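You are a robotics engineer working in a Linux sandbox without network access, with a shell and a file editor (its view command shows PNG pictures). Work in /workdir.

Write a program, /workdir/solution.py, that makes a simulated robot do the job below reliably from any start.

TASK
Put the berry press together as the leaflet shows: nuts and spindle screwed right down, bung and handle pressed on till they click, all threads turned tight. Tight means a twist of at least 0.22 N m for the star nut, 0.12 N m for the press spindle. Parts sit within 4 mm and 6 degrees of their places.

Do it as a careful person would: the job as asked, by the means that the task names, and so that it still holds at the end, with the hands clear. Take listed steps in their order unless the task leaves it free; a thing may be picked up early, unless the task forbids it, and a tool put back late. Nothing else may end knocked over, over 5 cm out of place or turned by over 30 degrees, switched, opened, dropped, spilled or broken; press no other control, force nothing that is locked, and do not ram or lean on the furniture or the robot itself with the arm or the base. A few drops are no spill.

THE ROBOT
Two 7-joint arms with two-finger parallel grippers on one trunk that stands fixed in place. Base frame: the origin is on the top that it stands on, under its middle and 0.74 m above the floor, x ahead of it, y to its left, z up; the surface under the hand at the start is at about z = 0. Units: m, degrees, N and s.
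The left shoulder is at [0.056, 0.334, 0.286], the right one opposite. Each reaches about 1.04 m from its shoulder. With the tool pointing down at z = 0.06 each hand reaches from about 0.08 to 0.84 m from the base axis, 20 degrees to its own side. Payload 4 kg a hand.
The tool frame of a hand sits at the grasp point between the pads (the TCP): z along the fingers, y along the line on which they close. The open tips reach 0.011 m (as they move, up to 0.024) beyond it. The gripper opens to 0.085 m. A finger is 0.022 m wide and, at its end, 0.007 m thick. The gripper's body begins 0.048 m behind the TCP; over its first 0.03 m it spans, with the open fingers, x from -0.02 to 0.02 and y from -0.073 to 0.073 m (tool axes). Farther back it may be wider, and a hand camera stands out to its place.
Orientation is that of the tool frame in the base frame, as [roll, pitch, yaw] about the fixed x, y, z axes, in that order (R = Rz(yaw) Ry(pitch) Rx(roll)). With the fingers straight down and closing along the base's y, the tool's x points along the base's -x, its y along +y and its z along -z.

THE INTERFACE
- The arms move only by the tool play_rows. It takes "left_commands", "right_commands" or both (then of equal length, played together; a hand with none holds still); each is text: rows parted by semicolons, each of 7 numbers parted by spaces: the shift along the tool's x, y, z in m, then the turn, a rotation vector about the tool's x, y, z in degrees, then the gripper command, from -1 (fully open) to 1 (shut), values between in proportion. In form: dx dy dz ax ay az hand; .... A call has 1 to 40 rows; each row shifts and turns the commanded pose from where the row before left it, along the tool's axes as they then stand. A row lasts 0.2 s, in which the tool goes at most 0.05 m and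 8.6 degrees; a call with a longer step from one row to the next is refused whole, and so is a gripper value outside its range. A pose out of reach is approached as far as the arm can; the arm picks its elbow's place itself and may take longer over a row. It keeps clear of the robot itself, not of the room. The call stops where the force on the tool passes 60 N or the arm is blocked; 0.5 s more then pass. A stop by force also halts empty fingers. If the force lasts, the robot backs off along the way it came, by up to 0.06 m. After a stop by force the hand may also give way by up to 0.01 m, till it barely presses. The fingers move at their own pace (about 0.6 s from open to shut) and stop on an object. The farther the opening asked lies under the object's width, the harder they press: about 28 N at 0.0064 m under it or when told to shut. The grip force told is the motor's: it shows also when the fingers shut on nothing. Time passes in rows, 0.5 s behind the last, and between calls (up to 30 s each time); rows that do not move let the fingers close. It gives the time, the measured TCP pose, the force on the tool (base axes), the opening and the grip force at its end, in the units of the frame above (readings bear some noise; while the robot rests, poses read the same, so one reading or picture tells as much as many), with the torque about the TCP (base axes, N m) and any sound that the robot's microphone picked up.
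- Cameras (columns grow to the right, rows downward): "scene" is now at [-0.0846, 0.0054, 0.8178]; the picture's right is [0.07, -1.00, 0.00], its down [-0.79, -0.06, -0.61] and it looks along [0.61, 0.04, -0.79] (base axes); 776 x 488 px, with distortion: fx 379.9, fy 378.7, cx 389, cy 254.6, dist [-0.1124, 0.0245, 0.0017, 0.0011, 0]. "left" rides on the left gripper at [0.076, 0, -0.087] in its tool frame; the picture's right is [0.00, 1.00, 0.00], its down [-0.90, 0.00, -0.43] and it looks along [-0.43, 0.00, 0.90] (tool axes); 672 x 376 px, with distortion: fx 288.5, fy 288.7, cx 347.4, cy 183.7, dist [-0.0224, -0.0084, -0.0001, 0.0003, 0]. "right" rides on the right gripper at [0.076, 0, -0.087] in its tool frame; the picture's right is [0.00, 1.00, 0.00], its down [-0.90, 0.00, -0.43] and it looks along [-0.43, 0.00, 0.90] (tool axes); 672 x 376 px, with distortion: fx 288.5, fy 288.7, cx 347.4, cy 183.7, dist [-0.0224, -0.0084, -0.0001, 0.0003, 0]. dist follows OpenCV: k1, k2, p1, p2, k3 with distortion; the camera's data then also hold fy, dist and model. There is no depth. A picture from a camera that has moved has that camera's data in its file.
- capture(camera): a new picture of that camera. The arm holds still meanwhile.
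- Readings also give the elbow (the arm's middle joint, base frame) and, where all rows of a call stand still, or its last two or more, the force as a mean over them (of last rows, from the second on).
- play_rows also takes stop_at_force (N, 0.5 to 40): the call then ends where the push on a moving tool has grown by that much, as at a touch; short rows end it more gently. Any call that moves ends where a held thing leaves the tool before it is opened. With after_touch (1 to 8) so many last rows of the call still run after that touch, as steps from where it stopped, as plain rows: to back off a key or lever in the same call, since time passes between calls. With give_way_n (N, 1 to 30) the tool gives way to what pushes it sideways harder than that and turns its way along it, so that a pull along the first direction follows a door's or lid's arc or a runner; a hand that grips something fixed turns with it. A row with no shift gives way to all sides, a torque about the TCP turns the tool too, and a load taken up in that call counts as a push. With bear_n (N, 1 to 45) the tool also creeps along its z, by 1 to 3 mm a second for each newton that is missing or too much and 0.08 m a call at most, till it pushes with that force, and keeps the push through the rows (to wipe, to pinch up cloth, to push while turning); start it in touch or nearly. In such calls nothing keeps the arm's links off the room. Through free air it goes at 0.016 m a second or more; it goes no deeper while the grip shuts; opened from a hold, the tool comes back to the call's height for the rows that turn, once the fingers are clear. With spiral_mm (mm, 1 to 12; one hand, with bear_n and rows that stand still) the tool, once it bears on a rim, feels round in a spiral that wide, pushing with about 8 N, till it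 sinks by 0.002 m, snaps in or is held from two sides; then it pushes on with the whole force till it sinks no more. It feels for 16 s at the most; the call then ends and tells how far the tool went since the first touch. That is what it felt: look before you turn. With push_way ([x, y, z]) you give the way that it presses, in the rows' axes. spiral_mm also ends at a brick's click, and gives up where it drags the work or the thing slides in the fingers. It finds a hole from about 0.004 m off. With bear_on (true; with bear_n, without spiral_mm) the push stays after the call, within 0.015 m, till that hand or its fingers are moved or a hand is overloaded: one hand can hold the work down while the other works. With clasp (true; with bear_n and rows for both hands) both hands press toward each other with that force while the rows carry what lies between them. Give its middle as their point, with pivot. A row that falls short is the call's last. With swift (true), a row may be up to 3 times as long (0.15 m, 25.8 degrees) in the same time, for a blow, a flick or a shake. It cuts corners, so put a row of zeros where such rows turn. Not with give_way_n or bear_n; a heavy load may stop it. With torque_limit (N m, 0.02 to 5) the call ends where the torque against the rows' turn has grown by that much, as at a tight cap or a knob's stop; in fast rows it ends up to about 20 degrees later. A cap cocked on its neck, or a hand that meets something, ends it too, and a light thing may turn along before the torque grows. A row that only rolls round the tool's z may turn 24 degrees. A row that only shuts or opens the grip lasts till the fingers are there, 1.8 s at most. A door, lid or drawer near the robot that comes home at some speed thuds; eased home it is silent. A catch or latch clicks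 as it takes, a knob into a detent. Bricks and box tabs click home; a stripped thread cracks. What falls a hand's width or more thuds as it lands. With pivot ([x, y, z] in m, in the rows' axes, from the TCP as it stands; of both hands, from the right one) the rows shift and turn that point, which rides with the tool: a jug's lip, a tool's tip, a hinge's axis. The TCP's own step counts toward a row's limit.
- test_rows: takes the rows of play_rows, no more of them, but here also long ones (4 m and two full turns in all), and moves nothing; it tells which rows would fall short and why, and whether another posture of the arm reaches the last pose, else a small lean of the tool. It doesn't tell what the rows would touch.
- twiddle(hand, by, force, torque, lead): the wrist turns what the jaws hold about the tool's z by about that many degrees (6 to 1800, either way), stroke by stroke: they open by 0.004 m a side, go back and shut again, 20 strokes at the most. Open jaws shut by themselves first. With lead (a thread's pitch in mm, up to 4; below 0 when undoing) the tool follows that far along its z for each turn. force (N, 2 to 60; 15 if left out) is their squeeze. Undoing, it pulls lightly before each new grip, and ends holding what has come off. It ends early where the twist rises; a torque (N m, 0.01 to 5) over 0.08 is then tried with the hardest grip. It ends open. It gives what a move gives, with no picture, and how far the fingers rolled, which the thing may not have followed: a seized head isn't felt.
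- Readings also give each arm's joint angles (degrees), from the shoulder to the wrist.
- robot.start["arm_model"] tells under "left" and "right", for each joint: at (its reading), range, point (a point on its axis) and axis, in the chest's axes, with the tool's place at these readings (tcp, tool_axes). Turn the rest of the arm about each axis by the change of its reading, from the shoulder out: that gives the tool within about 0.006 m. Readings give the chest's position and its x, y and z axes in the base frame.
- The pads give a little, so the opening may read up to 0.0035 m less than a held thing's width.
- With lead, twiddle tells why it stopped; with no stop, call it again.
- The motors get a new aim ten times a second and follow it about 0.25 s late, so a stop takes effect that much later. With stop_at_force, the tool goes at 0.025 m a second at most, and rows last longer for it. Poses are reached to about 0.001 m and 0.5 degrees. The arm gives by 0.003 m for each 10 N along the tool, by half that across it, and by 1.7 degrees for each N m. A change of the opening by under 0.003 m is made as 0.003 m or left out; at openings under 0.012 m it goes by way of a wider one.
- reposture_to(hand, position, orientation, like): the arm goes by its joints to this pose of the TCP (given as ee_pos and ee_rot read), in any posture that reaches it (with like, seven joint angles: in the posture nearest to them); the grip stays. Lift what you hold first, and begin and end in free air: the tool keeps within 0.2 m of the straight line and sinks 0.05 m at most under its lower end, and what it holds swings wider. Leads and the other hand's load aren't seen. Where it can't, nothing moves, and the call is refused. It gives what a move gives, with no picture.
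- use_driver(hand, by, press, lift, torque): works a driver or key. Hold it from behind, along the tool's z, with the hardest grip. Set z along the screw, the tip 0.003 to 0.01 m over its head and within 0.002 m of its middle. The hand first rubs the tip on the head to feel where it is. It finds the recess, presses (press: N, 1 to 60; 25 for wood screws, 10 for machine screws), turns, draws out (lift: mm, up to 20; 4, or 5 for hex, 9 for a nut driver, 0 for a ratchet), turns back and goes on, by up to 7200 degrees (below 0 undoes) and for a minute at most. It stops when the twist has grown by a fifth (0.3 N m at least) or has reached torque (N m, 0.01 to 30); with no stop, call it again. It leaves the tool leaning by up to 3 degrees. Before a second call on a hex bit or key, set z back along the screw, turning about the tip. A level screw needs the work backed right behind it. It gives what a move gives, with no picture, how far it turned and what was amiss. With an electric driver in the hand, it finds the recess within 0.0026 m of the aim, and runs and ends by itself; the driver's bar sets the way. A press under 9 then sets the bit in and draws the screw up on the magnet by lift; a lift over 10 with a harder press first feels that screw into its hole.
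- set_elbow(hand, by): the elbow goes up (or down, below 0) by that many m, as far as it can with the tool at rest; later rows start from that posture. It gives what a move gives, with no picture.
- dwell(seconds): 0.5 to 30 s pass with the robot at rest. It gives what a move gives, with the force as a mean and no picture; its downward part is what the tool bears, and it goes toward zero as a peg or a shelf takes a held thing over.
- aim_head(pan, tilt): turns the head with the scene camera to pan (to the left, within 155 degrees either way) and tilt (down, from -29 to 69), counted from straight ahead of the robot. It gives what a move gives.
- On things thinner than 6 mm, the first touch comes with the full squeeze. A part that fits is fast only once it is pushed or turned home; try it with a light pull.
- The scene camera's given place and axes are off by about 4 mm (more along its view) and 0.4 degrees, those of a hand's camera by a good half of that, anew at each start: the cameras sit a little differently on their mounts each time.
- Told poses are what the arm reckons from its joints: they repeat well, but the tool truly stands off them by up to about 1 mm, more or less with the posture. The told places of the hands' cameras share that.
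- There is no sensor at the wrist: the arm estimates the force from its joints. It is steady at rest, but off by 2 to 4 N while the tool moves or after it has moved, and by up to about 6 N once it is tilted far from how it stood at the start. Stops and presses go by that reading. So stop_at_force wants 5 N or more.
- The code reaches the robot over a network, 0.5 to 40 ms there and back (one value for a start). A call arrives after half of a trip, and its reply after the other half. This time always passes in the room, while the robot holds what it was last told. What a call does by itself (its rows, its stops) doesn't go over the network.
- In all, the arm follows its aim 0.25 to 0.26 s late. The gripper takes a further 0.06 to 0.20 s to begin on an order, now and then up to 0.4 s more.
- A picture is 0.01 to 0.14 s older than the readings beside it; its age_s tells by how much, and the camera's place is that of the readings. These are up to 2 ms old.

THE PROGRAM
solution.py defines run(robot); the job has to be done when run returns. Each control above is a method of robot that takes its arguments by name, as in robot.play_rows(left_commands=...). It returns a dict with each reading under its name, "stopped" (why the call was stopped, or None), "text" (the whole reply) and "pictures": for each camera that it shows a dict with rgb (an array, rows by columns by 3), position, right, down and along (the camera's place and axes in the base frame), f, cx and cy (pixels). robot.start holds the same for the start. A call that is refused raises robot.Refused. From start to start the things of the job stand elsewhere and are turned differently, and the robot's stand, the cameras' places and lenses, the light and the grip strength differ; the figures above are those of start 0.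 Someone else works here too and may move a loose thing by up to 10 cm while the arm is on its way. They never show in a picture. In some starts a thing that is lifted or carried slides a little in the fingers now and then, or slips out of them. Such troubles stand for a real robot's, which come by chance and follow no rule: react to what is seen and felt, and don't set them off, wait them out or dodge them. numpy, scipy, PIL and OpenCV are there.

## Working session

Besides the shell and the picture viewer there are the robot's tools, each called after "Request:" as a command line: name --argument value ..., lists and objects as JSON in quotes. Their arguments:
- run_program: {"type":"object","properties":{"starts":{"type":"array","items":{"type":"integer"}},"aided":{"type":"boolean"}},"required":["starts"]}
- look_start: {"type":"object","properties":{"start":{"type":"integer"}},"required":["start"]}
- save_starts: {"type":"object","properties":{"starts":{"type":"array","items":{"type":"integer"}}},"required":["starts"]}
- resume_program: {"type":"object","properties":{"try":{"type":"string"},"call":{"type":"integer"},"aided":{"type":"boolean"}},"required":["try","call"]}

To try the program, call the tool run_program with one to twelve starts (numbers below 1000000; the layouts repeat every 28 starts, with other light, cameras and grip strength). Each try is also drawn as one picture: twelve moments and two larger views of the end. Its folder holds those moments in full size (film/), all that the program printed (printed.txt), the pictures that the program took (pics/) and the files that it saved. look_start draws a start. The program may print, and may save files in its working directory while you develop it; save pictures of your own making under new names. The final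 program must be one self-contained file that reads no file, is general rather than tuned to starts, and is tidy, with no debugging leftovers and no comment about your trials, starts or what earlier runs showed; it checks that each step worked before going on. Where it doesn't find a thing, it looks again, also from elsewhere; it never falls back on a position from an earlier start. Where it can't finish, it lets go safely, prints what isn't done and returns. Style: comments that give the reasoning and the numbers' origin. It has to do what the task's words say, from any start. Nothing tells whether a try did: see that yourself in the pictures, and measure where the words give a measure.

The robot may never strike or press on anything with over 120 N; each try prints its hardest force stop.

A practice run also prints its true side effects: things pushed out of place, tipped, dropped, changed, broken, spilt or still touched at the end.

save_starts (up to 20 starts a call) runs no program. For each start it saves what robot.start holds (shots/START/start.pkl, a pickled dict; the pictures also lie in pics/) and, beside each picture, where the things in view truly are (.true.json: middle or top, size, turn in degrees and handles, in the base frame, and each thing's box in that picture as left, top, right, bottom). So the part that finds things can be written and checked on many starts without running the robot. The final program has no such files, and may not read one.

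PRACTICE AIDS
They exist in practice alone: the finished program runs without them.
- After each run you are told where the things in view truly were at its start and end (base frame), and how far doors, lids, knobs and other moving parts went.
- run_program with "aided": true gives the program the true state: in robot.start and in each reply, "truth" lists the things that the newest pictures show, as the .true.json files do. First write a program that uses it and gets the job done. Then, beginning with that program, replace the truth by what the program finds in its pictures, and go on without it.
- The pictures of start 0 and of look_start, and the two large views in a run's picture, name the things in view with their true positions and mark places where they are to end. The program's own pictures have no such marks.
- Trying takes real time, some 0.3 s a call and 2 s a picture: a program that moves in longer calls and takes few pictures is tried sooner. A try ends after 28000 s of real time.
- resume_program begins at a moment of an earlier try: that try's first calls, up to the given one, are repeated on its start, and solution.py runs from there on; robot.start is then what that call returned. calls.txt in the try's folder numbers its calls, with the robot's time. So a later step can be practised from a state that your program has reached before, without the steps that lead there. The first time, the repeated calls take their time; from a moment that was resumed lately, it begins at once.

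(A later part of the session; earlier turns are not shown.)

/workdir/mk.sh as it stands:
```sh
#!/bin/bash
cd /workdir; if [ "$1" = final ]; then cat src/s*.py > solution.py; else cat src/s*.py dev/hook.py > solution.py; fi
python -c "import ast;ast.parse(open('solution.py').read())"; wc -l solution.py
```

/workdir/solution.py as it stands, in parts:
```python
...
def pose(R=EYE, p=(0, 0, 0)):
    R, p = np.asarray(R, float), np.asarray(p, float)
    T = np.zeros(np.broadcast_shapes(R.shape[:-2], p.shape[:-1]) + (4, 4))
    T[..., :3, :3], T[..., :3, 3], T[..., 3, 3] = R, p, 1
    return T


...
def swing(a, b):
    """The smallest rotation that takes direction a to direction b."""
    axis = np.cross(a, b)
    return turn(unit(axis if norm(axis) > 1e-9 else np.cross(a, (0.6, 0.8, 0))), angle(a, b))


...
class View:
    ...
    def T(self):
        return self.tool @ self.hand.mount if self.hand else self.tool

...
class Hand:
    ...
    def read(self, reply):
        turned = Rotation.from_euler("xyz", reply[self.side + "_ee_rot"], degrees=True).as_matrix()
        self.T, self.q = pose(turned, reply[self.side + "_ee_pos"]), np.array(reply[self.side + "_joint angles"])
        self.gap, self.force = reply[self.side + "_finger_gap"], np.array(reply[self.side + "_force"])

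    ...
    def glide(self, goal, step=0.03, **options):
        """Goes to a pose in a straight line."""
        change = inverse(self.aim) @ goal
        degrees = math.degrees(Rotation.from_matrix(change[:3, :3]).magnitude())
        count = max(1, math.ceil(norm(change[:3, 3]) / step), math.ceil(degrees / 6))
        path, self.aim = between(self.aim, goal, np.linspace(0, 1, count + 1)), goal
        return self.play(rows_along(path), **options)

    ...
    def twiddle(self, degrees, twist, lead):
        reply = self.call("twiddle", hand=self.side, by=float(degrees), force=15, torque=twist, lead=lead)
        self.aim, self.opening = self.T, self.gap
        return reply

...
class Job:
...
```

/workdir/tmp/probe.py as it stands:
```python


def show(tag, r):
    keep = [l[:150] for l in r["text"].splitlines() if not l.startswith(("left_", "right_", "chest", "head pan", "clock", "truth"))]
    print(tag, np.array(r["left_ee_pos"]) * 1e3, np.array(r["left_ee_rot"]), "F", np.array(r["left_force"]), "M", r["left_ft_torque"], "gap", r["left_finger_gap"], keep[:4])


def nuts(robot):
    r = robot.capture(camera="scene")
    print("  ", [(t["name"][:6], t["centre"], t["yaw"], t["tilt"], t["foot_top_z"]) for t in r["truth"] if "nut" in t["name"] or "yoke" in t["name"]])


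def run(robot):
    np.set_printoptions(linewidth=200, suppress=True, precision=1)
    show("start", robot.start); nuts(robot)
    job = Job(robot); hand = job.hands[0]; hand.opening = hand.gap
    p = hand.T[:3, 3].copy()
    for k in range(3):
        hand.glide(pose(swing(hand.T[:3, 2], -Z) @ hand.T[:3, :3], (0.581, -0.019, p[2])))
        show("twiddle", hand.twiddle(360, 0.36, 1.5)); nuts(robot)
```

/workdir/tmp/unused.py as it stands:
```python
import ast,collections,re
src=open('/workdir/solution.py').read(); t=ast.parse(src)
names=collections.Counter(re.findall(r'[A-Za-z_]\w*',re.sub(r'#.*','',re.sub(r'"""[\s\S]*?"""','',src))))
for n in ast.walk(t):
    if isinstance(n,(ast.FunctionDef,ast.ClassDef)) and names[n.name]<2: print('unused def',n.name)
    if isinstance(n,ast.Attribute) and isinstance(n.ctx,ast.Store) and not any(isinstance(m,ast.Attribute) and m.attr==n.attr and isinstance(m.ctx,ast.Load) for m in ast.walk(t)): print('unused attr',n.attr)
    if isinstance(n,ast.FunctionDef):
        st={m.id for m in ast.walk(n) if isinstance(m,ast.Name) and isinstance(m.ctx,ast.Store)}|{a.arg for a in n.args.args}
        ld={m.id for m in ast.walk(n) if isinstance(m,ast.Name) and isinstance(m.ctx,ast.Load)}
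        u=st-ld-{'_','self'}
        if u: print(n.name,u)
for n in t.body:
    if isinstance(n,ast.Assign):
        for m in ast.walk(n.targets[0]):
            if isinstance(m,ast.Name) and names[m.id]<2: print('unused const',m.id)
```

Request:
resume_program --try "046_start2137" --call 441 --aided true

```text
start 2137: the program ran to its end; ended at 1217 s after 14 calls; force stops 0; side effects: none; picture: runs/048_start2137/film.png
truly, at the start (base frame, m): berry press base middle [0.548, 0.062, 0.089], turned 124.0 degrees; drain plate middle [0.487, -0.179, 0.024], turned -37.0 degrees; press basket middle [0.287, -0.209, 0.052], turned 21.0 degrees; wooden ram middle [0.319, -0.046, 0.055], turned -146.0 degrees; press yoke middle [0.744, 0.256, 0.02], turned 50.0 degrees; spacer sleeve middle [0.616, 0.263, 0.075], turned 48.0 degrees; spacer sleeve middle [0.663, 0.316, 0.075], turned 48.0 degrees; star nut middle [0.766, 0.13, 0.02], turned 48.0 degrees; star nut middle [0.785, 0.221, 0.02], turned -159.0 degrees; press spindle middle [0.731, 0.402, 0.021], turned -32.0 degrees; press handle middle [0.825, 0.413, 0.021], turned 29.0 degrees; outlet bung middle [0.878, 0.292, 0.018], turned -43.0 degrees; press parts board middle [0.332, -0.141, 0.005], turned 45.0 degrees; berry press leaflet middle [0.246, 0.182, 0.133], turned 47.0 degrees
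truly, at the end (base frame, m): berry press base middle [0.548, 0.062, 0.089], turned 124.0 degrees; drain plate middle [0.533, 0.051, 0.037], turned 0.0 degrees; press basket middle [0.533, 0.051, 0.071], turned 87.0 degrees; wooden ram middle [0.533, 0.051, 0.098], turned -113.0 degrees; press yoke middle [0.533, 0.052, 0.161], turned -55.0 degrees; spacer sleeve middle [0.484, 0.122, 0.084], turned 29.0 degrees; spacer sleeve middle [0.581, -0.019, 0.084], turned 13.0 degrees; star nut middle [0.581, -0.019, 0.177], turned -81.0 degrees; star nut middle [0.485, 0.122, 0.177], turned 159.0 degrees; press spindle middle [0.742, 0.415, 0.021], turned 44.0 degrees; press handle middle [0.825, 0.413, 0.021], turned 29.0 degrees; outlet bung middle [0.596, 0.095, 0.046], turned 19.0 degrees; press parts board middle [0.332, -0.141, 0.005], turned 45.0 degrees; berry press leaflet middle [0.246, 0.182, 0.133], turned 47.0 degrees; press fittings board middle [0.764, 0.279, 0.02], turned 48.0 degrees
start [583.7 -21.3 200.6] [179.9  -2.1 -55.5] F [-0.9 -0.2 -0.7] M [0.17, -0.12, 0.03] gap 0.032 ["left joints allow a turn about the tool's z of: [170.0, -220.0]", "stopped in row 10 (left hand): the force on the tool changed by as much as was asked; the commanded pose now lies on the row's line, as far along as t"]
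twiddle [582.2 -18.3 195. ] [-179.5    0.6 -175.8] F [ 0.4 -0.4 -1.5] M [0.16, 0.04, 0.2] gap 0.0479 ['fingers rolled: 720.0', 'strokes: 5']
twiddle [581.7 -18.3 196.4] [-179.6    0.8 -176.4] F [-0.7 -1.7 -1.9] M [0.4, -0.18, 0.01] gap 0.0479 ['fingers rolled: 720.0', 'strokes: 5']
twiddle [581.5 -18.4 192.2] [ 180.     0.2 -176. ] F [-0.9 -0.8 -0.9] M [0.24, -0.15, -0.03] gap 0.0479 ['fingers rolled: 720.0', 'strokes: 5']
twiddle [581.7 -18.5 192.7] [-179.9    0.2  -17.9] F [ 1.2 -0.8 -0.7] M [0.09, 0.23, -0.04] gap 0.0479 ['fingers rolled: 11.0', 'strokes: 2', 'stopped: the twist at the wrist rose to the torque asked for']
twiddle [580.9 -18.  193.4] [-180.     0.3  -20.4] F [-0.6 -1.  -1.2] M [0.08, -0.19, 0.14] gap 0.0479 ['fingers rolled: 1.0', 'strokes: 2', 'stopped: the twist at the wrist rose to the torque asked for']
   [('press ', [0.533, 0.052, 0.161], -55.0, 0, [0.15, 0.172]), ('star n', [0.581, -0.019, 0.177], -81.0, 0, [0.166, 0.188]), ('star n', [0.485, 0.122, 0.177], 159.0, 0, [0.166, 0.188])]
```

```bash
cd /workdir && ./mk.sh final && cp solution.py dev/final_049.py && cp -r src dev/src_049 && grep -c -i -E "truth|pickle|imwrite|_log|hook|def show" solution.py; python tmp/unused.py 2>&1 | tail -3; md5sum solution.py
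```

```text
1968 solution.py
0
unused def run
bcc36d586d89f871fb61133657ed4ad9  solution.py
```

Request:
run_program --starts '[2197,2227,2257,2287,2316,2350]' --aided false

```text
start 2197: the program ran to its end; ended at 1417 s after 498 calls; force stops 0; side effects: none; picture: runs/049_start2197/film.png
truly, at the start (base frame, m): berry press base middle [0.526, -0.062, 0.089], turned 18.0 degrees; drain plate middle [0.555, -0.29, 0.024], turned -148.0 degrees; press basket middle [0.547, -0.434, 0.052], turned 94.0 degrees; wooden ram middle [0.374, -0.443, 0.055], turned 78.0 degrees; press yoke middle [0.509, 0.205, 0.02], turned 87.0 degrees; spacer sleeve middle [0.403, 0.133, 0.075], turned 85.0 degrees; spacer sleeve middle [0.409, 0.203, 0.075], turned 85.0 degrees; star nut middle [0.602, 0.117, 0.02], turned 85.0 degrees; star nut middle [0.566, 0.207, 0.02], turned 129.0 degrees; press spindle middle [0.363, 0.304, 0.019], turned 160.0 degrees; press handle middle [0.495, 0.382, 0.021], turned -55.0 degrees; outlet bung middle [0.615, 0.296, 0.018], turned -17.0 degrees; press fittings board middle [0.511, 0.235, 0.02], turned 85.0 degrees; press parts board middle [0.481, -0.364, 0.005], turned 94.0 degrees; berry press leaflet middle [0.175, -0.035, 0.133], turned 94.0 degrees
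truly, at the end (base frame, m): berry press base middle [0.526, -0.062, 0.089], turned 18.0 degrees; drain plate middle [0.52, -0.042, 0.037], turned -106.0 degrees; press basket middle [0.52, -0.042, 0.071], turned 173.0 degrees; wooden ram middle [0.519, -0.044, 0.098], turned 121.0 degrees; press yoke middle [0.52, -0.044, 0.161], turned 18.0 degrees; spacer sleeve middle [0.439, -0.071, 0.084], turned 55.0 degrees; spacer sleeve middle [0.6, -0.017, 0.084], turned 66.0 degrees; star nut middle [0.439, -0.071, 0.177], turned 51.0 degrees; star nut middle [0.6, -0.017, 0.177], turned 114.0 degrees; press spindle middle [0.52, -0.044, 0.19], turned -123.0 degrees; press handle middle [0.52, -0.044, 0.234], turned -161.0 degrees; outlet bung middle [0.544, -0.117, 0.046], turned 134.0 degrees
truly, parts that move: citrus press lever turns from 80 (shut) to 0 (open) degrees: 80 at the start, 80 to 80 on the way, 80 at the end
The drain plate: it has left the fingers.
The star nut: it has slid in the fingers.
The press is put together.

start 2227: the program ran to its end; ended at 1489 s after 535 calls; force stops 0; side effects: none; picture: runs/049_start2227/film.png
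truly, at the start (base frame, m): berry press base middle [0.528, 0.104, 0.089], turned 46.0 degrees; drain plate middle [0.416, -0.127, 0.024], turned 44.0 degrees; press basket middle [0.289, -0.218, 0.052], turned 126.0 degrees; wooden ram middle [0.189, -0.08, 0.055], turned 24.0 degrees; press yoke middle [0.754, 0.243, 0.02], turned 41.0 degrees; spacer sleeve middle [0.62, 0.297, 0.075], turned 37.0 degrees; spacer sleeve middle [0.676, 0.339, 0.075], turned 37.0 degrees; star nut middle [0.739, 0.137, 0.02], turned 37.0 degrees; star nut middle [0.799, 0.182, 0.02], turned 37.0 degrees; press spindle middle [0.718, 0.374, 0.021], turned 105.0 degrees; press handle middle [0.881, 0.371, 0.021], turned -104.0 degrees; outlet bung middle [0.895, 0.246, 0.018], turned -65.0 degrees; berry press leaflet middle [0.382, 0.346, 0.133], turned 38.0 degrees; press parts board middle [0.315, -0.129, 0.005], turned 44.0 degrees
truly, at the end (base frame, m): berry press base middle [0.528, 0.104, 0.089], turned 46.0 degrees; drain plate middle [0.515, 0.117, 0.037], turned 80.0 degrees; press basket middle [0.514, 0.117, 0.071], turned -178.0 degrees; wooden ram middle [0.514, 0.117, 0.098], turned 70.0 degrees; press yoke middle [0.515, 0.116, 0.161], turned 46.0 degrees; spacer sleeve middle [0.574, 0.178, 0.084], turned 23.0 degrees; spacer sleeve middle [0.456, 0.055, 0.084], turned 5.0 degrees; star nut middle [0.573, 0.178, 0.177], turned 0.0 degrees; star nut middle [0.456, 0.055, 0.177], turned 22.0 degrees; press spindle middle [0.515, 0.116, 0.19], turned 81.0 degrees; press handle middle [0.515, 0.116, 0.234], turned -133.0 degrees; outlet bung middle [0.57, 0.064, 0.046], turned 125.0 degrees
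truly, parts that move: citrus press lever turns from 80 (shut) to 0 (open) degrees: 80 at the start, 80 to 80 on the way, 80 at the end
The yoke: it has left the fingers.
The spindle: it doesn't lie as it was seen before.
The spindle: it has slid in the fingers.
The press is put together.

start 2257: the program ran to its end; ended at 1593 s after 575 calls; force stops 0; side effects: none; picture: runs/049_start2257/film.png
truly, at the start (base frame, m): berry press base middle [0.506, 0.101, 0.089], turned 52.0 degrees; drain plate middle [0.406, -0.137, 0.024], turned 44.0 degrees; press basket middle [0.26, -0.183, 0.052], turned 45.0 degrees; wooden ram middle [0.301, -0.042, 0.055], turned 39.0 degrees; press yoke middle [0.715, 0.276, 0.02], turned 43.0 degrees; spacer sleeve middle [0.589, 0.299, 0.075], turned 41.0 degrees; spacer sleeve middle [0.642, 0.345, 0.075], turned 41.0 degrees; star nut middle [0.719, 0.148, 0.02], turned 41.0 degrees; star nut middle [0.797, 0.213, 0.02], turned 1.0 degrees; press spindle middle [0.726, 0.462, 0.019], turned 105.0 degrees; press handle middle [0.906, 0.351, 0.013], turned -177.0 degrees; outlet bung middle [0.876, 0.232, 0.018], turned -92.0 degrees; berry press leaflet middle [0.318, 0.284, 0.133], turned 45.0 degrees; press parts board middle [0.305, -0.141, 0.005], turned 44.0 degrees
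truly, at the end (base frame, m): berry press base middle [0.506, 0.101, 0.089], turned 52.0 degrees; drain plate middle [0.491, 0.113, 0.037], turned 58.0 degrees; press basket middle [0.492, 0.112, 0.071], turned 87.0 degrees; wooden ram middle [0.492, 0.114, 0.098], turned 71.0 degrees; press yoke middle [0.491, 0.112, 0.161], turned 51.0 degrees; spacer sleeve middle [0.543, 0.179, 0.084], turned 27.0 degrees; spacer sleeve middle [0.438, 0.046, 0.084], turned 6.0 degrees; star nut middle [0.544, 0.179, 0.177], turned 22.0 degrees; star nut middle [0.439, 0.046, 0.177], turned 25.0 degrees; press spindle middle [0.491, 0.112, 0.19], turned 90.0 degrees; press handle middle [0.491, 0.112, 0.234], turned -129.0 degrees; outlet bung middle [0.551, 0.065, 0.046], turned 116.0 degrees
truly, parts that move: citrus press lever turns from 80 (shut) to 0 (open) degrees: 80 at the start, 80 to 80 on the way, 80 at the end
The spindle: it doesn't lie as it was seen before.
The spindle: it doesn't lie as it was seen before.
The spindle: it has slid in the fingers.
The press is put together.

start 2287: the program ran to its end; ended at 1430 s after 525 calls; force stops 0; side effects: none; picture: runs/049_start2287/film.png
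truly, at the start (base frame, m): berry press base middle [0.561, 0.04, 0.089], turned -66.0 degrees; drain plate middle [0.468, -0.175, 0.024], turned -59.0 degrees; press basket middle [0.305, -0.232, 0.052], turned 167.0 degrees; wooden ram middle [0.327, -0.048, 0.055], turned 75.0 degrees; press yoke middle [0.72, 0.27, 0.02], turned 45.0 degrees; spacer sleeve middle [0.594, 0.288, 0.075], turned 43.0 degrees; spacer sleeve middle [0.645, 0.336, 0.075], turned 43.0 degrees; star nut middle [0.716, 0.162, 0.02], turned -92.0 degrees; star nut middle [0.785, 0.194, 0.02], turned 43.0 degrees; press spindle middle [0.717, 0.466, 0.015], turned 72.0 degrees; press handle middle [0.937, 0.381, 0.012], turned -75.0 degrees; outlet bung middle [0.814, 0.262, 0.018], turned -70.0 degrees; berry press leaflet middle [0.293, 0.284, 0.133], turned 52.0 degrees; press parts board middle [0.332, -0.141, 0.005], turned 45.0 degrees; press fittings board middle [0.742, 0.291, 0.02], turned 43.0 degrees
truly, at the end (base frame, m): berry press base middle [0.561, 0.04, 0.089], turned -66.0 degrees; drain plate middle [0.578, 0.048, 0.037], turned -47.0 degrees; press basket middle [0.577, 0.048, 0.071], turned -119.0 degrees; wooden ram middle [0.579, 0.047, 0.098], turned 109.0 degrees; press yoke middle [0.578, 0.048, 0.161], turned -67.0 degrees; spacer sleeve middle [0.613, -0.03, 0.084], turned 36.0 degrees; spacer sleeve middle [0.544, 0.126, 0.084], turned 20.0 degrees; star nut middle [0.543, 0.125, 0.177], turned -156.0 degrees; star nut middle [0.612, -0.03, 0.177], turned -32.0 degrees; press spindle middle [0.578, 0.048, 0.19], turned 94.0 degrees; press handle middle [0.578, 0.048, 0.234], turned -67.0 degrees; outlet bung middle [0.508, 0.017, 0.046], turned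 71.0 degrees
truly, parts that move: citrus press lever turns from 80 (shut) to 0 (open) degrees: 80 at the start, 80 to 80 on the way, 80 at the end; nut mill crank turns from 0 (shut) to 360 (open) degrees: -72000 at the start, -72000 to -72000 on the way, -72000 at the end
The bung: it has slid in the fingers.
The star nut: the fingers have closed to 0 mm, not 32.
The press is put together.

start 2316: the program ran to its end; ended at 1333 s after 480 calls; force stops 0; side effects: none; picture: runs/049_start2316/film.png
truly, at the start (base frame, m): berry press base middle [0.487, 0.042, 0.089], turned 88.0 degrees; drain plate middle [0.449, -0.179, 0.024], turned 56.0 degrees; press basket middle [0.638, -0.331, 0.052], turned 80.0 degrees; wooden ram middle [0.474, -0.341, 0.055], turned 157.0 degrees; press yoke middle [0.518, 0.292, 0.02], turned 92.0 degrees; spacer sleeve middle [0.418, 0.213, 0.075], turned 90.0 degrees; spacer sleeve middle [0.418, 0.283, 0.075], turned 90.0 degrees; star nut middle [0.618, 0.212, 0.02], turned 90.0 degrees; star nut middle [0.584, 0.297, 0.02], turned 68.0 degrees; press spindle middle [0.385, 0.406, 0.021], turned 73.0 degrees; press handle middle [0.557, 0.454, 0.021], turned -13.0 degrees; outlet bung middle [0.647, 0.404, 0.018], turned 11.0 degrees; berry press leaflet middle [0.214, -0.037, 0.133], turned 93.0 degrees; press parts board middle [0.55, -0.269, 0.005], turned 87.0 degrees; press fittings board middle [0.518, 0.322, 0.02], turned 90.0 degrees
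truly, at the end (base frame, m): berry press base middle [0.487, 0.042, 0.089], turned 88.0 degrees; drain plate middle [0.47, 0.043, 0.037], turned 60.0 degrees; press basket middle [0.468, 0.044, 0.071], turned 83.0 degrees; wooden ram middle [0.467, 0.043, 0.098], turned -164.0 degrees; press yoke middle [0.469, 0.043, 0.161], turned 87.0 degrees; spacer sleeve middle [0.465, -0.042, 0.084], turned 67.0 degrees; spacer sleeve middle [0.472, 0.127, 0.084], turned 78.0 degrees; star nut middle [0.466, -0.042, 0.177], turned -179.0 degrees; star nut middle [0.472, 0.128, 0.177], turned 61.0 degrees; press spindle middle [0.469, 0.043, 0.19], turned 112.0 degrees; press handle middle [0.469, 0.043, 0.234], turned -93.0 degrees; outlet bung middle [0.545, 0.04, 0.046], turned 80.0 degrees; citrus press lever middle [0.19, 0.702, 0.386], turned to 80.0 degrees (shut 80.0, open 0.0)
truly, parts that move: citrus press lever turns from 80 (shut) to 0 (open) degrees: 80 at the start, 80 to 80 on the way, 80 at the end
The basket: it has left the fingers.
The ram: it doesn't lie as it was seen before.
The star nut: it has slid in the fingers.
The press is put together.

start 2350: the program ran to its end; ended at 1545 s after 578 calls; force stops 0; side effects: none; picture: runs/049_start2350/film.png
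truly, at the start (base frame, m): berry press base middle [0.498, 0.085, 0.089], turned 47.0 degrees; drain plate middle [0.409, -0.121, 0.024], turned 50.0 degrees; press basket middle [0.326, -0.252, 0.052], turned -39.0 degrees; wooden ram middle [0.216, -0.058, 0.055], turned 99.0 degrees; press yoke middle [0.715, 0.272, 0.02], turned 51.0 degrees; spacer sleeve middle [0.587, 0.277, 0.075], turned 49.0 degrees; spacer sleeve middle [0.633, 0.33, 0.075], turned 49.0 degrees; star nut middle [0.775, 0.15, 0.02], turned 78.0 degrees; star nut middle [0.77, 0.244, 0.02], turned 124.0 degrees; press spindle middle [0.665, 0.404, 0.021], turned 169.0 degrees; press handle middle [0.855, 0.42, 0.012], turned 145.0 degrees; outlet bung middle [0.858, 0.231, 0.018], turned -42.0 degrees; press parts board middle [0.309, -0.135, 0.005], turned 50.0 degrees; berry press leaflet middle [0.307, 0.281, 0.133], turned 51.0 degrees; press fittings board middle [0.735, 0.295, 0.02], turned 49.0 degrees
truly, at the end (base frame, m): berry press base middle [0.498, 0.085, 0.089], turned 47.0 degrees; drain plate middle [0.485, 0.099, 0.037], turned 66.0 degrees; press basket middle [0.484, 0.099, 0.071], turned 58.0 degrees; wooden ram middle [0.484, 0.097, 0.098], turned 137.0 degrees; press yoke middle [0.485, 0.097, 0.161], turned 47.0 degrees; spacer sleeve middle [0.543, 0.159, 0.084], turned 39.0 degrees; spacer sleeve middle [0.426, 0.036, 0.084], turned 5.0 degrees; star nut middle [0.426, 0.036, 0.177], turned 73.0 degrees; star nut middle [0.543, 0.16, 0.177], turned 80.0 degrees; press spindle middle [0.485, 0.097, 0.19], turned 104.0 degrees; press handle middle [0.485, 0.097, 0.234], turned 47.0 degrees
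truly, parts that move: citrus press lever turns from 80 (shut) to 0 (open) degrees: 80 at the start, 80 to 80 on the way, 80 at the end
The basket: it has left the fingers.
The spindle: it has left the fingers.
The handle: it has slid in the fingers.
The handle: it has slid in the fingers.
The handle: it has slid in the fingers.
The press is put together.
```

```bash
cd /workdir && for s in 2197 2227 2257 2287 2316 2350; do echo -n "$s: "; awk '{t=$2} /twiddle/{printf "%d(%.0fs) ", $1, t-p} {p=t}' runs/049_start$s/calls.txt; echo; done; python - <<'E'
import cv2,numpy as np,glob
ims=[]
for s in (2197,2227,2257,2287,2316,2350):
    f=sorted(glob.glob(f'/workdir/runs/049_start{s}/pics/*.png'))[-1]; im=cv2.imread(f)[:300,120:560].copy()
    cv2.putText(im,str(s),(5,22),0,0.8,(0,255,255),2); ims.append(im)
cv2.imwrite('/workdir/tmp/m.png',np.vstack([np.hstack(ims[:3]),np.hstack(ims[3:])]))
E
```

```text
2197: 331(60s) 333(60s) 335(58s) 337(12s) 393(60s) 395(61s) 397(56s) 399(12s) 452(58s) 454(58s) 456(37s) 458(11s) 
2227: 325(59s) 327(59s) 329(65s) 331(12s) 377(60s) 379(60s) 381(57s) 383(12s) 470(58s) 472(58s) 474(37s) 476(12s) 
2257: 336(60s) 338(60s) 340(60s) 342(13s) 344(11s) 391(60s) 393(59s) 395(66s) 397(12s) 507(58s) 509(58s) 511(36s) 513(12s) 
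2287: 335(61s) 337(60s) 339(56s) 341(11s) 390(60s) 392(60s) 394(56s) 396(12s) 448(58s) 450(58s) 452(37s) 454(12s) 
2316: 328(61s) 330(60s) 332(56s) 334(12s) 382(60s) 384(61s) 386(56s) 388(12s) 435(58s) 437(59s) 439(28s) 441(11s) 
2350: 350(60s) 352(60s) 354(56s) 356(12s) 402(59s) 404(59s) 406(65s) 408(12s) 410(12s) 488(58s) 490(58s) 492(36s) 494(11s) 
```

View /workdir/tmp/m.png

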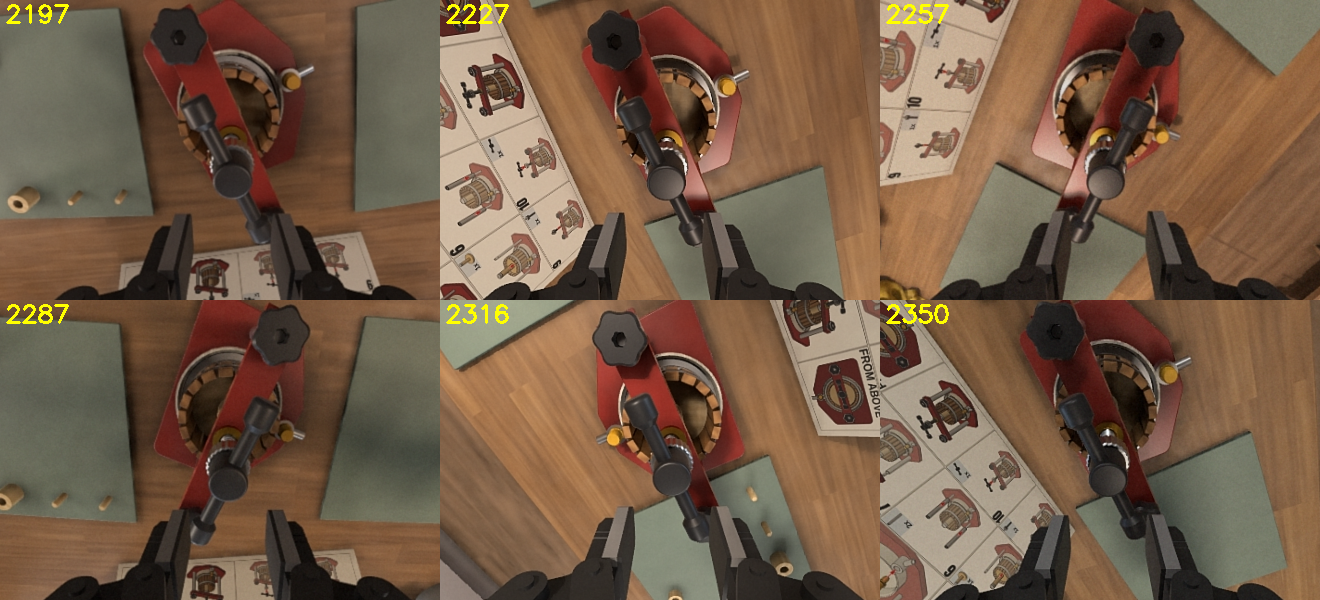

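```bash
cd /workdir && ls runs/049_start2227/pics | grep -E "^3[3-6].*png" | tr '\n' ' '; python - <<'E'
p=open('tmp/probe.py').read()
p=p[:p.index('def run(robot):')]+'''def run(robot):
    np.set_printoptions(linewidth=200, suppress=True, precision=1)
    show("start", robot.start); nuts(robot)
    job = Job(robot); hand = job.hands[0]; hand.opening = hand.gap
    for torque in (0.22, 0.36, 0.36, 0.5):
        hand.glide(pose(swing(hand.T[:3, 2], -Z) @ hand.T[:3, :3], (0.5735, 0.178, 0.193)))
        show(f"twiddle {torque}", hand.twiddle(360, torque, 1.5)); nuts(robot)
'''
open('solution.py','w').write(open('dev/final_049.py').read()+p)
E
```

```text
332_left.png 340_left.png 345_left.png 351_left.png 355_left.png 358_left.png 
```

Request:
resume_program --try "049_start2227" --call 331 --aided true

```text
start 2227: the program ran to its end; ended at 863 s after 13 calls; force stops 0; side effects: none; picture: runs/050_start2227/film.png
truly, at the start (base frame, m): berry press base middle [0.528, 0.104, 0.089], turned 46.0 degrees; drain plate middle [0.416, -0.127, 0.024], turned 44.0 degrees; press basket middle [0.289, -0.218, 0.052], turned 126.0 degrees; wooden ram middle [0.189, -0.08, 0.055], turned 24.0 degrees; press yoke middle [0.754, 0.243, 0.02], turned 41.0 degrees; spacer sleeve middle [0.62, 0.297, 0.075], turned 37.0 degrees; spacer sleeve middle [0.676, 0.339, 0.075], turned 37.0 degrees; star nut middle [0.739, 0.137, 0.02], turned 37.0 degrees; star nut middle [0.799, 0.182, 0.02], turned 37.0 degrees; press spindle middle [0.718, 0.374, 0.021], turned 105.0 degrees; press handle middle [0.881, 0.371, 0.021], turned -104.0 degrees; outlet bung middle [0.895, 0.246, 0.018], turned -65.0 degrees; berry press leaflet middle [0.382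, 0.346, 0.133], turned 38.0 degrees; press parts board middle [0.315, -0.129, 0.005], turned 44.0 degrees
truly, at the end (base frame, m): berry press base middle [0.528, 0.104, 0.089], turned 46.0 degrees; drain plate middle [0.515, 0.117, 0.037], turned 80.0 degrees; press basket middle [0.514, 0.117, 0.071], turned -178.0 degrees; wooden ram middle [0.514, 0.117, 0.098], turned 70.0 degrees; press yoke middle [0.515, 0.116, 0.161], turned 46.0 degrees; spacer sleeve middle [0.574, 0.178, 0.084], turned 23.0 degrees; spacer sleeve middle [0.456, 0.055, 0.084], turned 5.0 degrees; star nut middle [0.573, 0.178, 0.177], turned -9.0 degrees; star nut middle [0.799, 0.182, 0.02], turned 37.0 degrees; press spindle middle [0.709, 0.372, 0.021], turned 180.0 degrees; press handle middle [0.881, 0.371, 0.021], turned -104.0 degrees; outlet bung middle [0.57, 0.064, 0.046], turned 125.0 degrees; berry press leaflet middle [0.382, 0.346, 0.133], turned 38.0 degrees; press fittings board middle [0.768, 0.283, 0.02], turned 37.0 degrees; press parts board middle [0.315, -0.129, 0.005], turned 44.0 degrees
start [573.2 177.6 192.6] [-179.9    0.2  -59.5] F [ 2.2  0.8 -0.1] M [-0.01, 0.37, -0.07] gap 0.0481 ['fingers rolled: 1.0', 'strokes: 2', 'stopped: the twist at the wrist rose to the torque asked for']
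   [('press ', [0.515, 0.116, 0.161], 46.0, 0, [0.15, 0.172]), ('star n', [0.573, 0.178, 0.177], 0.0, 0, [0.166, 0.188]), ('star n', [0.799, 0.182, 0.02], 37.0, 0, [0.009, 0.031])]
twiddle 0.22 [573.3 177.5 192.7] [-179.9    0.3  -61. ] F [ 1.6  0.2 -0.3] M [-0.07, 0.42, -0.06] gap 0.0481 ['fingers rolled: 0.0', 'strokes: 2', 'stopped: the twist at the wrist rose to the torque asked for']
   [('press ', [0.515, 0.116, 0.161], 46.0, 0, [0.15, 0.172]), ('star n', [0.573, 0.178, 0.177], -2.0, 0, [0.166, 0.188]), ('star n', [0.799, 0.182, 0.02], 37.0, 0, [0.009, 0.031])]
twiddle 0.36 [573.  178.  192.7] [-179.9    0.1  -63.4] F [ 0.4 -1.   1.3] M [0.22, 0.04, -0.11] gap 0.0481 ['fingers rolled: 1.0', 'strokes: 2', 'stopped: the twist at the wrist rose to the torque asked for']
   [('press ', [0.515, 0.116, 0.161], 46.0, 0, [0.15, 0.172]), ('star n', [0.573, 0.178, 0.177], -5.0, 0, [0.166, 0.188]), ('star n', [0.799, 0.182, 0.02], 37.0, 0, [0.009, 0.031])]
twiddle 0.36 [573.1 177.9 192.4] [-179.9    0.2  -65.8] F [-0.6 -0.2  0.4] M [0.25, -0.12, -0.05] gap 0.0481 ['fingers rolled: 0.0', 'strokes: 2', 'stopped: the twist at the wrist rose to the torque asked for']
   [('press ', [0.515, 0.116, 0.161], 46.0, 0, [0.15, 0.172]), ('star n', [0.573, 0.178, 0.177], -7.0, 0, [0.166, 0.188]), ('star n', [0.799, 0.182, 0.02], 37.0, 0, [0.009, 0.031])]
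twiddle 0.5 [573.1 178.  193.3] [-179.9    0.2  -68.3] F [ 0.4  0.1 -0.1] M [0.02, 0.01, -0.03] gap 0.0481 ['fingers rolled: 1.0', 'strokes: 2', 'stopped: the twist at the wrist rose to the torque asked for']
   [('press ', [0.515, 0.116, 0.161], 46.0, 0, [0.15, 0.172]), ('star n', [0.573, 0.178, 0.177], -9.0, 0, [0.166, 0.188]), ('star n', [0.799, 0.182, 0.02], 37.0, 0, [0.009, 0.031])]
```

```bash
cd /workdir && cp dev/final_049.py solution.py && md5sum solution.py
```

```text
bcc36d586d89f871fb61133657ed4ad9  solution.py
```

Request:
run_program --starts '[3026,3058,3089,3120,3152,3186]' --aided false

```text
start 3026: the program ran to its end; ended at 1302 s after 455 calls; force stops 0; side effects: none; picture: runs/051_start3026/film.png
truly, at the start (base frame, m): berry press base middle [0.443, 0.025, 0.089], turned -88.0 degrees; drain plate middle [0.638, -0.188, 0.024], turned 117.0 degrees; press basket middle [0.65, -0.343, 0.052], turned -177.0 degrees; wooden ram middle [0.412, -0.255, 0.055], turned -50.0 degrees; press yoke middle [0.54, 0.298, 0.02], turned 89.0 degrees; spacer sleeve middle [0.436, 0.223, 0.075], turned 87.0 degrees; spacer sleeve middle [0.44, 0.293, 0.075], turned 87.0 degrees; star nut middle [0.636, 0.213, 0.02], turned 87.0 degrees; star nut middle [0.599, 0.302, 0.02], turned -150.0 degrees; press spindle middle [0.407, 0.434, 0.021], turned 24.0 degrees; press handle middle [0.58, 0.482, 0.02], turned 103.0 degrees; outlet bung middle [0.615, 0.39, 0.018], turned -98.0 degrees; press fittings board middle [0.542, 0.328, 0.02], turned 87.0 degrees; berry press leaflet middle [0.2, -0.019, 0.133], turned 85.0 degrees; press parts board middle [0.541, -0.276, 0.005], turned 90.0 degrees
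truly, at the end (base frame, m): berry press base middle [0.443, 0.025, 0.089], turned -88.0 degrees; drain plate middle [0.462, 0.026, 0.037], turned 151.0 degrees; press basket middle [0.461, 0.026, 0.071], turned -144.0 degrees; wooden ram middle [0.461, 0.024, 0.098], turned -27.0 degrees; press yoke middle [0.461, 0.025, 0.161], turned 92.0 degrees; spacer sleeve middle [0.457, 0.111, 0.084], turned 88.0 degrees; spacer sleeve middle [0.464, -0.06, 0.084], turned 96.0 degrees; star nut middle [0.458, 0.111, 0.177], turned -174.0 degrees; star nut middle [0.465, -0.059, 0.177], turned -116.0 degrees; press spindle middle [0.461, 0.025, 0.19], turned 88.0 degrees; press handle middle [0.461, 0.025, 0.234], turned 90.0 degrees; outlet bung middle [0.385, 0.023, 0.046], turned 107.0 degrees
truly, parts that move: citrus press lever turns from 80 (shut) to 0 (open) degrees: 80 at the start, 80 to 80 on the way, 80 at the end
The star nut: it doesn't lie as it was seen before.
The press is put together.

start 3058: the program ran to its end; ended at 1348 s after 470 calls; force stops 0; side effects: none; picture: runs/051_start3058/film.png
truly, at the start (base frame, m): berry press base middle [0.437, 0.02, 0.089], turned 137.0 degrees; drain plate middle [0.413, -0.24, 0.024], turned 180.0 degrees; press basket middle [0.296, -0.363, 0.052], turned 119.0 degrees; wooden ram middle [0.212, -0.076, 0.055], turned -66.0 degrees; press yoke middle [0.658, 0.184, 0.02], turned 47.0 degrees; spacer sleeve middle [0.53, 0.198, 0.075], turned 45.0 degrees; spacer sleeve middle [0.58, 0.247, 0.075], turned 45.0 degrees; star nut middle [0.672, 0.057, 0.02], turned 45.0 degrees; star nut middle [0.725, 0.11, 0.02], turned 45.0 degrees; press spindle middle [0.507,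 0.374, 0.012], turned 168.0 degrees; press handle middle [0.857, 0.31, 0.012], turned 118.0 degrees; outlet bung middle [0.792, 0.19, 0.018], turned -110.0 degrees; berry press leaflet middle [0.281, 0.256, 0.133], turned 47.0 degrees; press parts board middle [0.262, -0.212, 0.005], turned 45.0 degrees; press fittings board middle [0.679, 0.205, 0.02], turned 45.0 degrees
truly, at the end (base frame, m): berry press base middle [0.437, 0.02, 0.089], turned 137.0 degrees; drain plate middle [0.424, 0.007, 0.037], turned 173.0 degrees; press basket middle [0.424, 0.006, 0.071], turned -153.0 degrees; wooden ram middle [0.424, 0.007, 0.098], turned -37.0 degrees; press yoke middle [0.425, 0.007, 0.161], turned -42.0 degrees; spacer sleeve middle [0.362, 0.064, 0.084], turned 16.0 degrees; spacer sleeve middle [0.488, -0.05, 0.084], turned 15.0 degrees; star nut middle [0.362, 0.064, 0.177], turned -8.0 degrees; star nut middle [0.488, -0.051, 0.177], turned -6.0 degrees; press spindle middle [0.425, 0.007, 0.19], turned 134.0 degrees; press handle middle [0.425, 0.007, 0.234], turned 138.0 degrees
truly, parts that move: citrus press lever turns from 80 (shut) to 0 (open) degrees: 80 at the start, 80 to 80 on the way, 80 at the end
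The handle: it has slid in the fingers.
The handle: it has slid in the fingers.
The press is put together.

start 3089: the program ran to its end; ended at 1474 s after 510 calls; force stops 0; side effects: none; picture: runs/051_start3089/film.png
truly, at the start (base frame, m): berry press base middle [0.548, 0.062, 0.089], turned 124.0 degrees; drain plate middle [0.487, -0.179, 0.024], turned -37.0 degrees; press basket middle [0.287, -0.209, 0.052], turned 21.0 degrees; wooden ram middle [0.319, -0.046, 0.055], turned -146.0 degrees; press yoke middle [0.744, 0.256, 0.02], turned 50.0 degrees; spacer sleeve middle [0.616, 0.263, 0.075], turned 48.0 degrees; spacer sleeve middle [0.663, 0.316, 0.075], turned 48.0 degrees; star nut middle [0.766, 0.13, 0.02], turned 48.0 degrees; star nut middle [0.785, 0.221, 0.02], turned -159.0 degrees; press spindle middle [0.731, 0.402, 0.021], turned -32.0 degrees; press handle middle [0.825, 0.413, 0.021], turned 29.0 degrees; outlet bung middle [0.878, 0.292, 0.018], turned -43.0 degrees; press parts board middle [0.332, -0.141, 0.005], turned 45.0 degrees; berry press leaflet middle [0.246, 0.182, 0.133], turned 47.0 degrees; press fittings board middle [0.764, 0.279, 0.02], turned 48.0 degrees
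truly, at the end (base frame, m): berry press base middle [0.548, 0.062, 0.089], turned 125.0 degrees; drain plate middle [0.533, 0.05, 0.037], turned -15.0 degrees; press basket middle [0.532, 0.051, 0.071], turned 89.0 degrees; wooden ram middle [0.533, 0.052, 0.098], turned -121.0 degrees; press yoke middle [0.532, 0.051, 0.161], turned 125.0 degrees; spacer sleeve middle [0.484, 0.121, 0.084], turned 29.0 degrees; spacer sleeve middle [0.58, -0.019, 0.084], turned 5.0 degrees; star nut middle [0.581, -0.019, 0.177], turned 38.0 degrees; star nut middle [0.485, 0.121, 0.177], turned 160.0 degrees; press spindle middle [0.532, 0.051, 0.19], turned -116.0 degrees; press handle middle [0.533, 0.051, 0.234], turned 126.0 degrees; outlet bung middle [0.596, 0.095, 0.046], turned 144.0 degrees
truly, parts that move: citrus press lever turns from 80 (shut) to 0 (open) degrees: 80 at the start, 80 to 80 on the way, 80 at the end
The spindle: it doesn't lie as it was seen before.
The press is put together.

start 3120: the program ran to its end; ended at 1615 s after 587 calls; force stops 0; side effects: none; picture: runs/051_start3120/film.png
truly, at the start (base frame, m): berry press base middle [0.521, 0.092, 0.089], turned 33.0 degrees; drain plate middle [0.43, -0.145, 0.024], turned 43.0 degrees; press basket middle [0.315, -0.242, 0.052], turned 43.0 degrees; wooden ram middle [0.339, -0.02, 0.055], turned -64.0 degrees; press yoke middle [0.749, 0.268, 0.02], turned 56.0 degrees; spacer sleeve middle [0.621, 0.261, 0.075], turned 54.0 degrees; spacer sleeve middle [0.662, 0.318, 0.075], turned 54.0 degrees; star nut middle [0.77, 0.179, 0.02], turned 19.0 degrees; star nut middle [0.805, 0.243, 0.02], turned -36.0 degrees; press spindle middle [0.701, 0.358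, 0.021], turned -82.0 degrees; press handle middle [0.835, 0.388, 0.021], turned 144.0 degrees; outlet bung middle [0.871, 0.267, 0.028], turned 54.0 degrees; berry press leaflet middle [0.257, 0.247, 0.133], turned 44.0 degrees; press parts board middle [0.329, -0.147, 0.005], turned 43.0 degrees
truly, at the end (base frame, m): berry press base middle [0.521, 0.092, 0.089], turned 34.0 degrees; drain plate middle [0.511, 0.108, 0.037], turned 82.0 degrees; press basket middle [0.511, 0.107, 0.071], turned 65.0 degrees; wooden ram middle [0.511, 0.108, 0.098], turned -33.0 degrees; press yoke middle [0.51, 0.107, 0.161], turned 33.0 degrees; spacer sleeve middle [0.44, 0.06, 0.084], turned 26.0 degrees; spacer sleeve middle [0.582, 0.154, 0.084], turned 47.0 degrees; star nut middle [0.582, 0.154, 0.177], turned 70.0 degrees; star nut middle [0.44, 0.06, 0.177], turned -170.0 degrees; press spindle middle [0.51, 0.107, 0.19], turned 143.0 degrees; press handle middle [0.51, 0.107, 0.234], turned 33.0 degrees; outlet bung middle [0.553, 0.043, 0.046], turned 47.0 degrees
truly, parts that move: citrus press lever turns from 80 (shut) to 0 (open) degrees: 80 at the start, 80 to 80 on the way, 80 at the end
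The bung: it has left the fingers.
The ram: it doesn't lie as it was seen before.
The press is put together.

start 3152: the program ran to its end; ended at 1472 s after 531 calls; force stops 0; side effects: none; picture: runs/051_start3152/film.png
truly, at the start (base frame, m): berry press base middle [0.509, -0.06, 0.089], turned 19.0 degrees; drain plate middle [0.598, -0.285, 0.024], turned 125.0 degrees; press basket middle [0.378, -0.436, 0.052], turned 74.0 degrees; wooden ram middle [0.363, -0.273, 0.055], turned 87.0 degrees; press yoke middle [0.485, 0.195, 0.02], turned 92.0 degrees; spacer sleeve middle [0.385, 0.115, 0.075], turned 90.0 degrees; spacer sleeve middle [0.385, 0.185, 0.075], turned 90.0 degrees; star nut middle [0.641, 0.183, 0.011], turned -143.0 degrees; star nut middle [0.548, 0.218, 0.02], turned 41.0 degrees; press spindle middle [0.333, 0.235, 0.019], turned -179.0 degrees; press handle middle [0.442, 0.368, 0.021], turned -121.0 degrees; outlet bung middle [0.563, 0.279, 0.018], turned 120.0 degrees; press fittings board middle [0.485, 0.225, 0.02], turned 90.0 degrees; press parts board middle [0.472, -0.366, 0.005], turned 89.0 degrees; berry press leaflet middle [0.156, -0.029, 0.133], turned 89.0 degrees
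truly, at the end (base frame, m): berry press base middle [0.509, -0.06, 0.089], turned 19.0 degrees; drain plate middle [0.504, -0.042, 0.037], turned 153.0 degrees; press basket middle [0.504, -0.041, 0.071], turned 151.0 degrees; wooden ram middle [0.503, -0.042, 0.098], turned 122.0 degrees; press yoke middle [0.502, -0.043, 0.161], turned 20.0 degrees; spacer sleeve middle [0.422, -0.071, 0.084], turned 66.0 degrees; spacer sleeve middle [0.583, -0.015, 0.084], turned 56.0 degrees; star nut middle [0.423, -0.071, 0.177], turned 176.0 degrees; star nut middle [0.583, -0.014, 0.177], turned -69.0 degrees; press spindle middle [0.502, -0.043, 0.19], turned 103.0 degrees; press handle middle [0.502, -0.043, 0.234], turned -160.0 degrees; outlet bung middle [0.529, -0.115, 0.046], turned 154.0 degrees; citrus press lever middle [0.14, 0.602, 0.386], turned to 80.0 degrees (shut 80.0, open 0.0)
truly, parts that move: citrus press lever turns from 80 (shut) to 0 (open) degrees: 80 at the start, 80 to 80 on the way, 80 at the end
The bung: it has slid in the fingers.
The ram: it doesn't lie as it was seen before.
The ram: it has left the fingers.
The spindle: it doesn't lie as it was seen before.
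The spindle: it has slid in the fingers.
The press is put together.

start 3186: the program ran to its end; ended at 1454 s after 522 calls; force stops 0; side effects: none; picture: runs/051_start3186/film.png
truly, at the start (base frame, m): berry press base middle [0.492, 0.119, 0.089], turned 45.0 degrees; drain plate middle [0.42, -0.14, 0.024], turned 43.0 degrees; press basket middle [0.323, -0.27, 0.052], turned 42.0 degrees; wooden ram middle [0.266, -0.111, 0.055], turned -115.0 degrees; press yoke middle [0.717, 0.279, 0.02], turned 51.0 degrees; spacer sleeve middle [0.589, 0.284, 0.075], turned 49.0 degrees; spacer sleeve middle [0.635, 0.337, 0.075], turned 49.0 degrees; star nut middle [0.741, 0.153, 0.02], turned 49.0 degrees; star nut middle [0.791, 0.236, 0.02], turned -167.0 degrees; press spindle middle [0.674, 0.417, 0.021], turned -156.0 degrees; press handle middle [0.814, 0.409, 0.021], turned -56.0 degrees; outlet bung middle [0.859, 0.26, 0.018], turned 84.0 degrees; berry press leaflet middle [0.273, 0.199, 0.133], turned 43.0 degrees; press parts board middle [0.318, -0.141, 0.005], turned 43.0 degrees; press fittings board middle [0.737, 0.302, 0.02], turned 49.0 degrees
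truly, at the end (base frame, m): berry press base middle [0.491, 0.119, 0.089], turned 45.0 degrees; drain plate middle [0.479, 0.133, 0.037], turned 62.0 degrees; press basket middle [0.48, 0.132, 0.071], turned 16.0 degrees; wooden ram middle [0.479, 0.131, 0.098], turned -70.0 degrees; press yoke middle [0.479, 0.132, 0.161], turned 45.0 degrees; spacer sleeve middle [0.539, 0.192, 0.084], turned 36.0 degrees; spacer sleeve middle [0.419, 0.072, 0.084], turned 7.0 degrees; star nut middle [0.539, 0.192, 0.177], turned 134.0 degrees; star nut middle [0.418, 0.072, 0.177], turned 139.0 degrees; press spindle middle [0.479, 0.132, 0.19], turned 35.0 degrees; press handle middle [0.479, 0.132, 0.234], turned -135.0 degrees; outlet bung middle [0.532, 0.078, 0.046], turned -92.0 degrees
truly, parts that move: citrus press lever turns from 80 (shut) to 0 (open) degrees: 80 at the start, 80 to 80 on the way, 80 at the end
The bung: it has slid in the fingers.
The spindle: it doesn't lie as it was seen before.
The press is put together.
```

```bash
cd /workdir && md5sum solution.py runs/049_*/solution.py runs/051_*/solution.py | cut -c1-32 | sort | uniq -c; grep -c -i -E "truth|pickle|imwrite|_log|hook|def show|[^_a-z.]open\(" solution.py; grep -n "^import\|^from" solution.py | tr '\n' ';'; echo; for s in 3026 3058 3089 3120 3152 3186; do echo -n "$s: "; awk '{t=$2} /twiddle/{printf "%.0f ", t-p} {p=t}' runs/051_start$s/calls.txt; echo; done; echo; for m in "left the fingers" "has slid" "closed to|met something" "lie as it was"; do echo "$m: $(cat runs/049_*/printed.txt runs/051_*/printed.txt | grep -c -E "$m") events in $(grep -l -E "$m" runs/049_*/printed.txt runs/051_*/printed.txt | wc -l) tries"; done; python - <<'E'
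import cv2,numpy as np,glob
ims=[]
for s in (3026,3058,3089,3120,3152,3186):
    f=sorted(glob.glob(f'/workdir/runs/051_start{s}/pics/*.png'))[-1]; im=cv2.imread(f)[:300,120:560].copy()
    cv2.putText(im,str(s),(5,22),0,0.8,(0,255,255),2); ims.append(im)
cv2.imwrite('/workdir/tmp/m.png',np.vstack([np.hstack(ims[:3]),np.hstack(ims[3:])]))
E
```

```text
     13 bcc36d586d89f871fb61133657ed4ad9
0
8:import collections;9:import contextlib;10:import copy;11:import functools;12:import itertools;13:import math;15:import cv2;16:import numpy as np;17:from scipy.sparse.csgraph import dijkstra;18:from scipy.spatial.transform import Rotation;
3026: 59 60 55 12 60 60 56 12 59 59 28 12 
3058: 60 61 56 12 59 60 59 12 12 50 60 37 11 
3089: 60 60 66 12 59 60 65 12 58 58 36 12 
3120: 60 60 66 12 60 60 60 12 12 59 58 28 12 
3152: 61 60 61 12 12 60 60 57 12 12 58 58 27 12 
3186: 60 61 56 12 61 60 56 12 58 58 37 12 

left the fingers: 7 events in 6 tries
has slid: 13 events in 9 tries
closed to|met something: 1 events in 1 tries
lie as it was: 10 events in 8 tries
```

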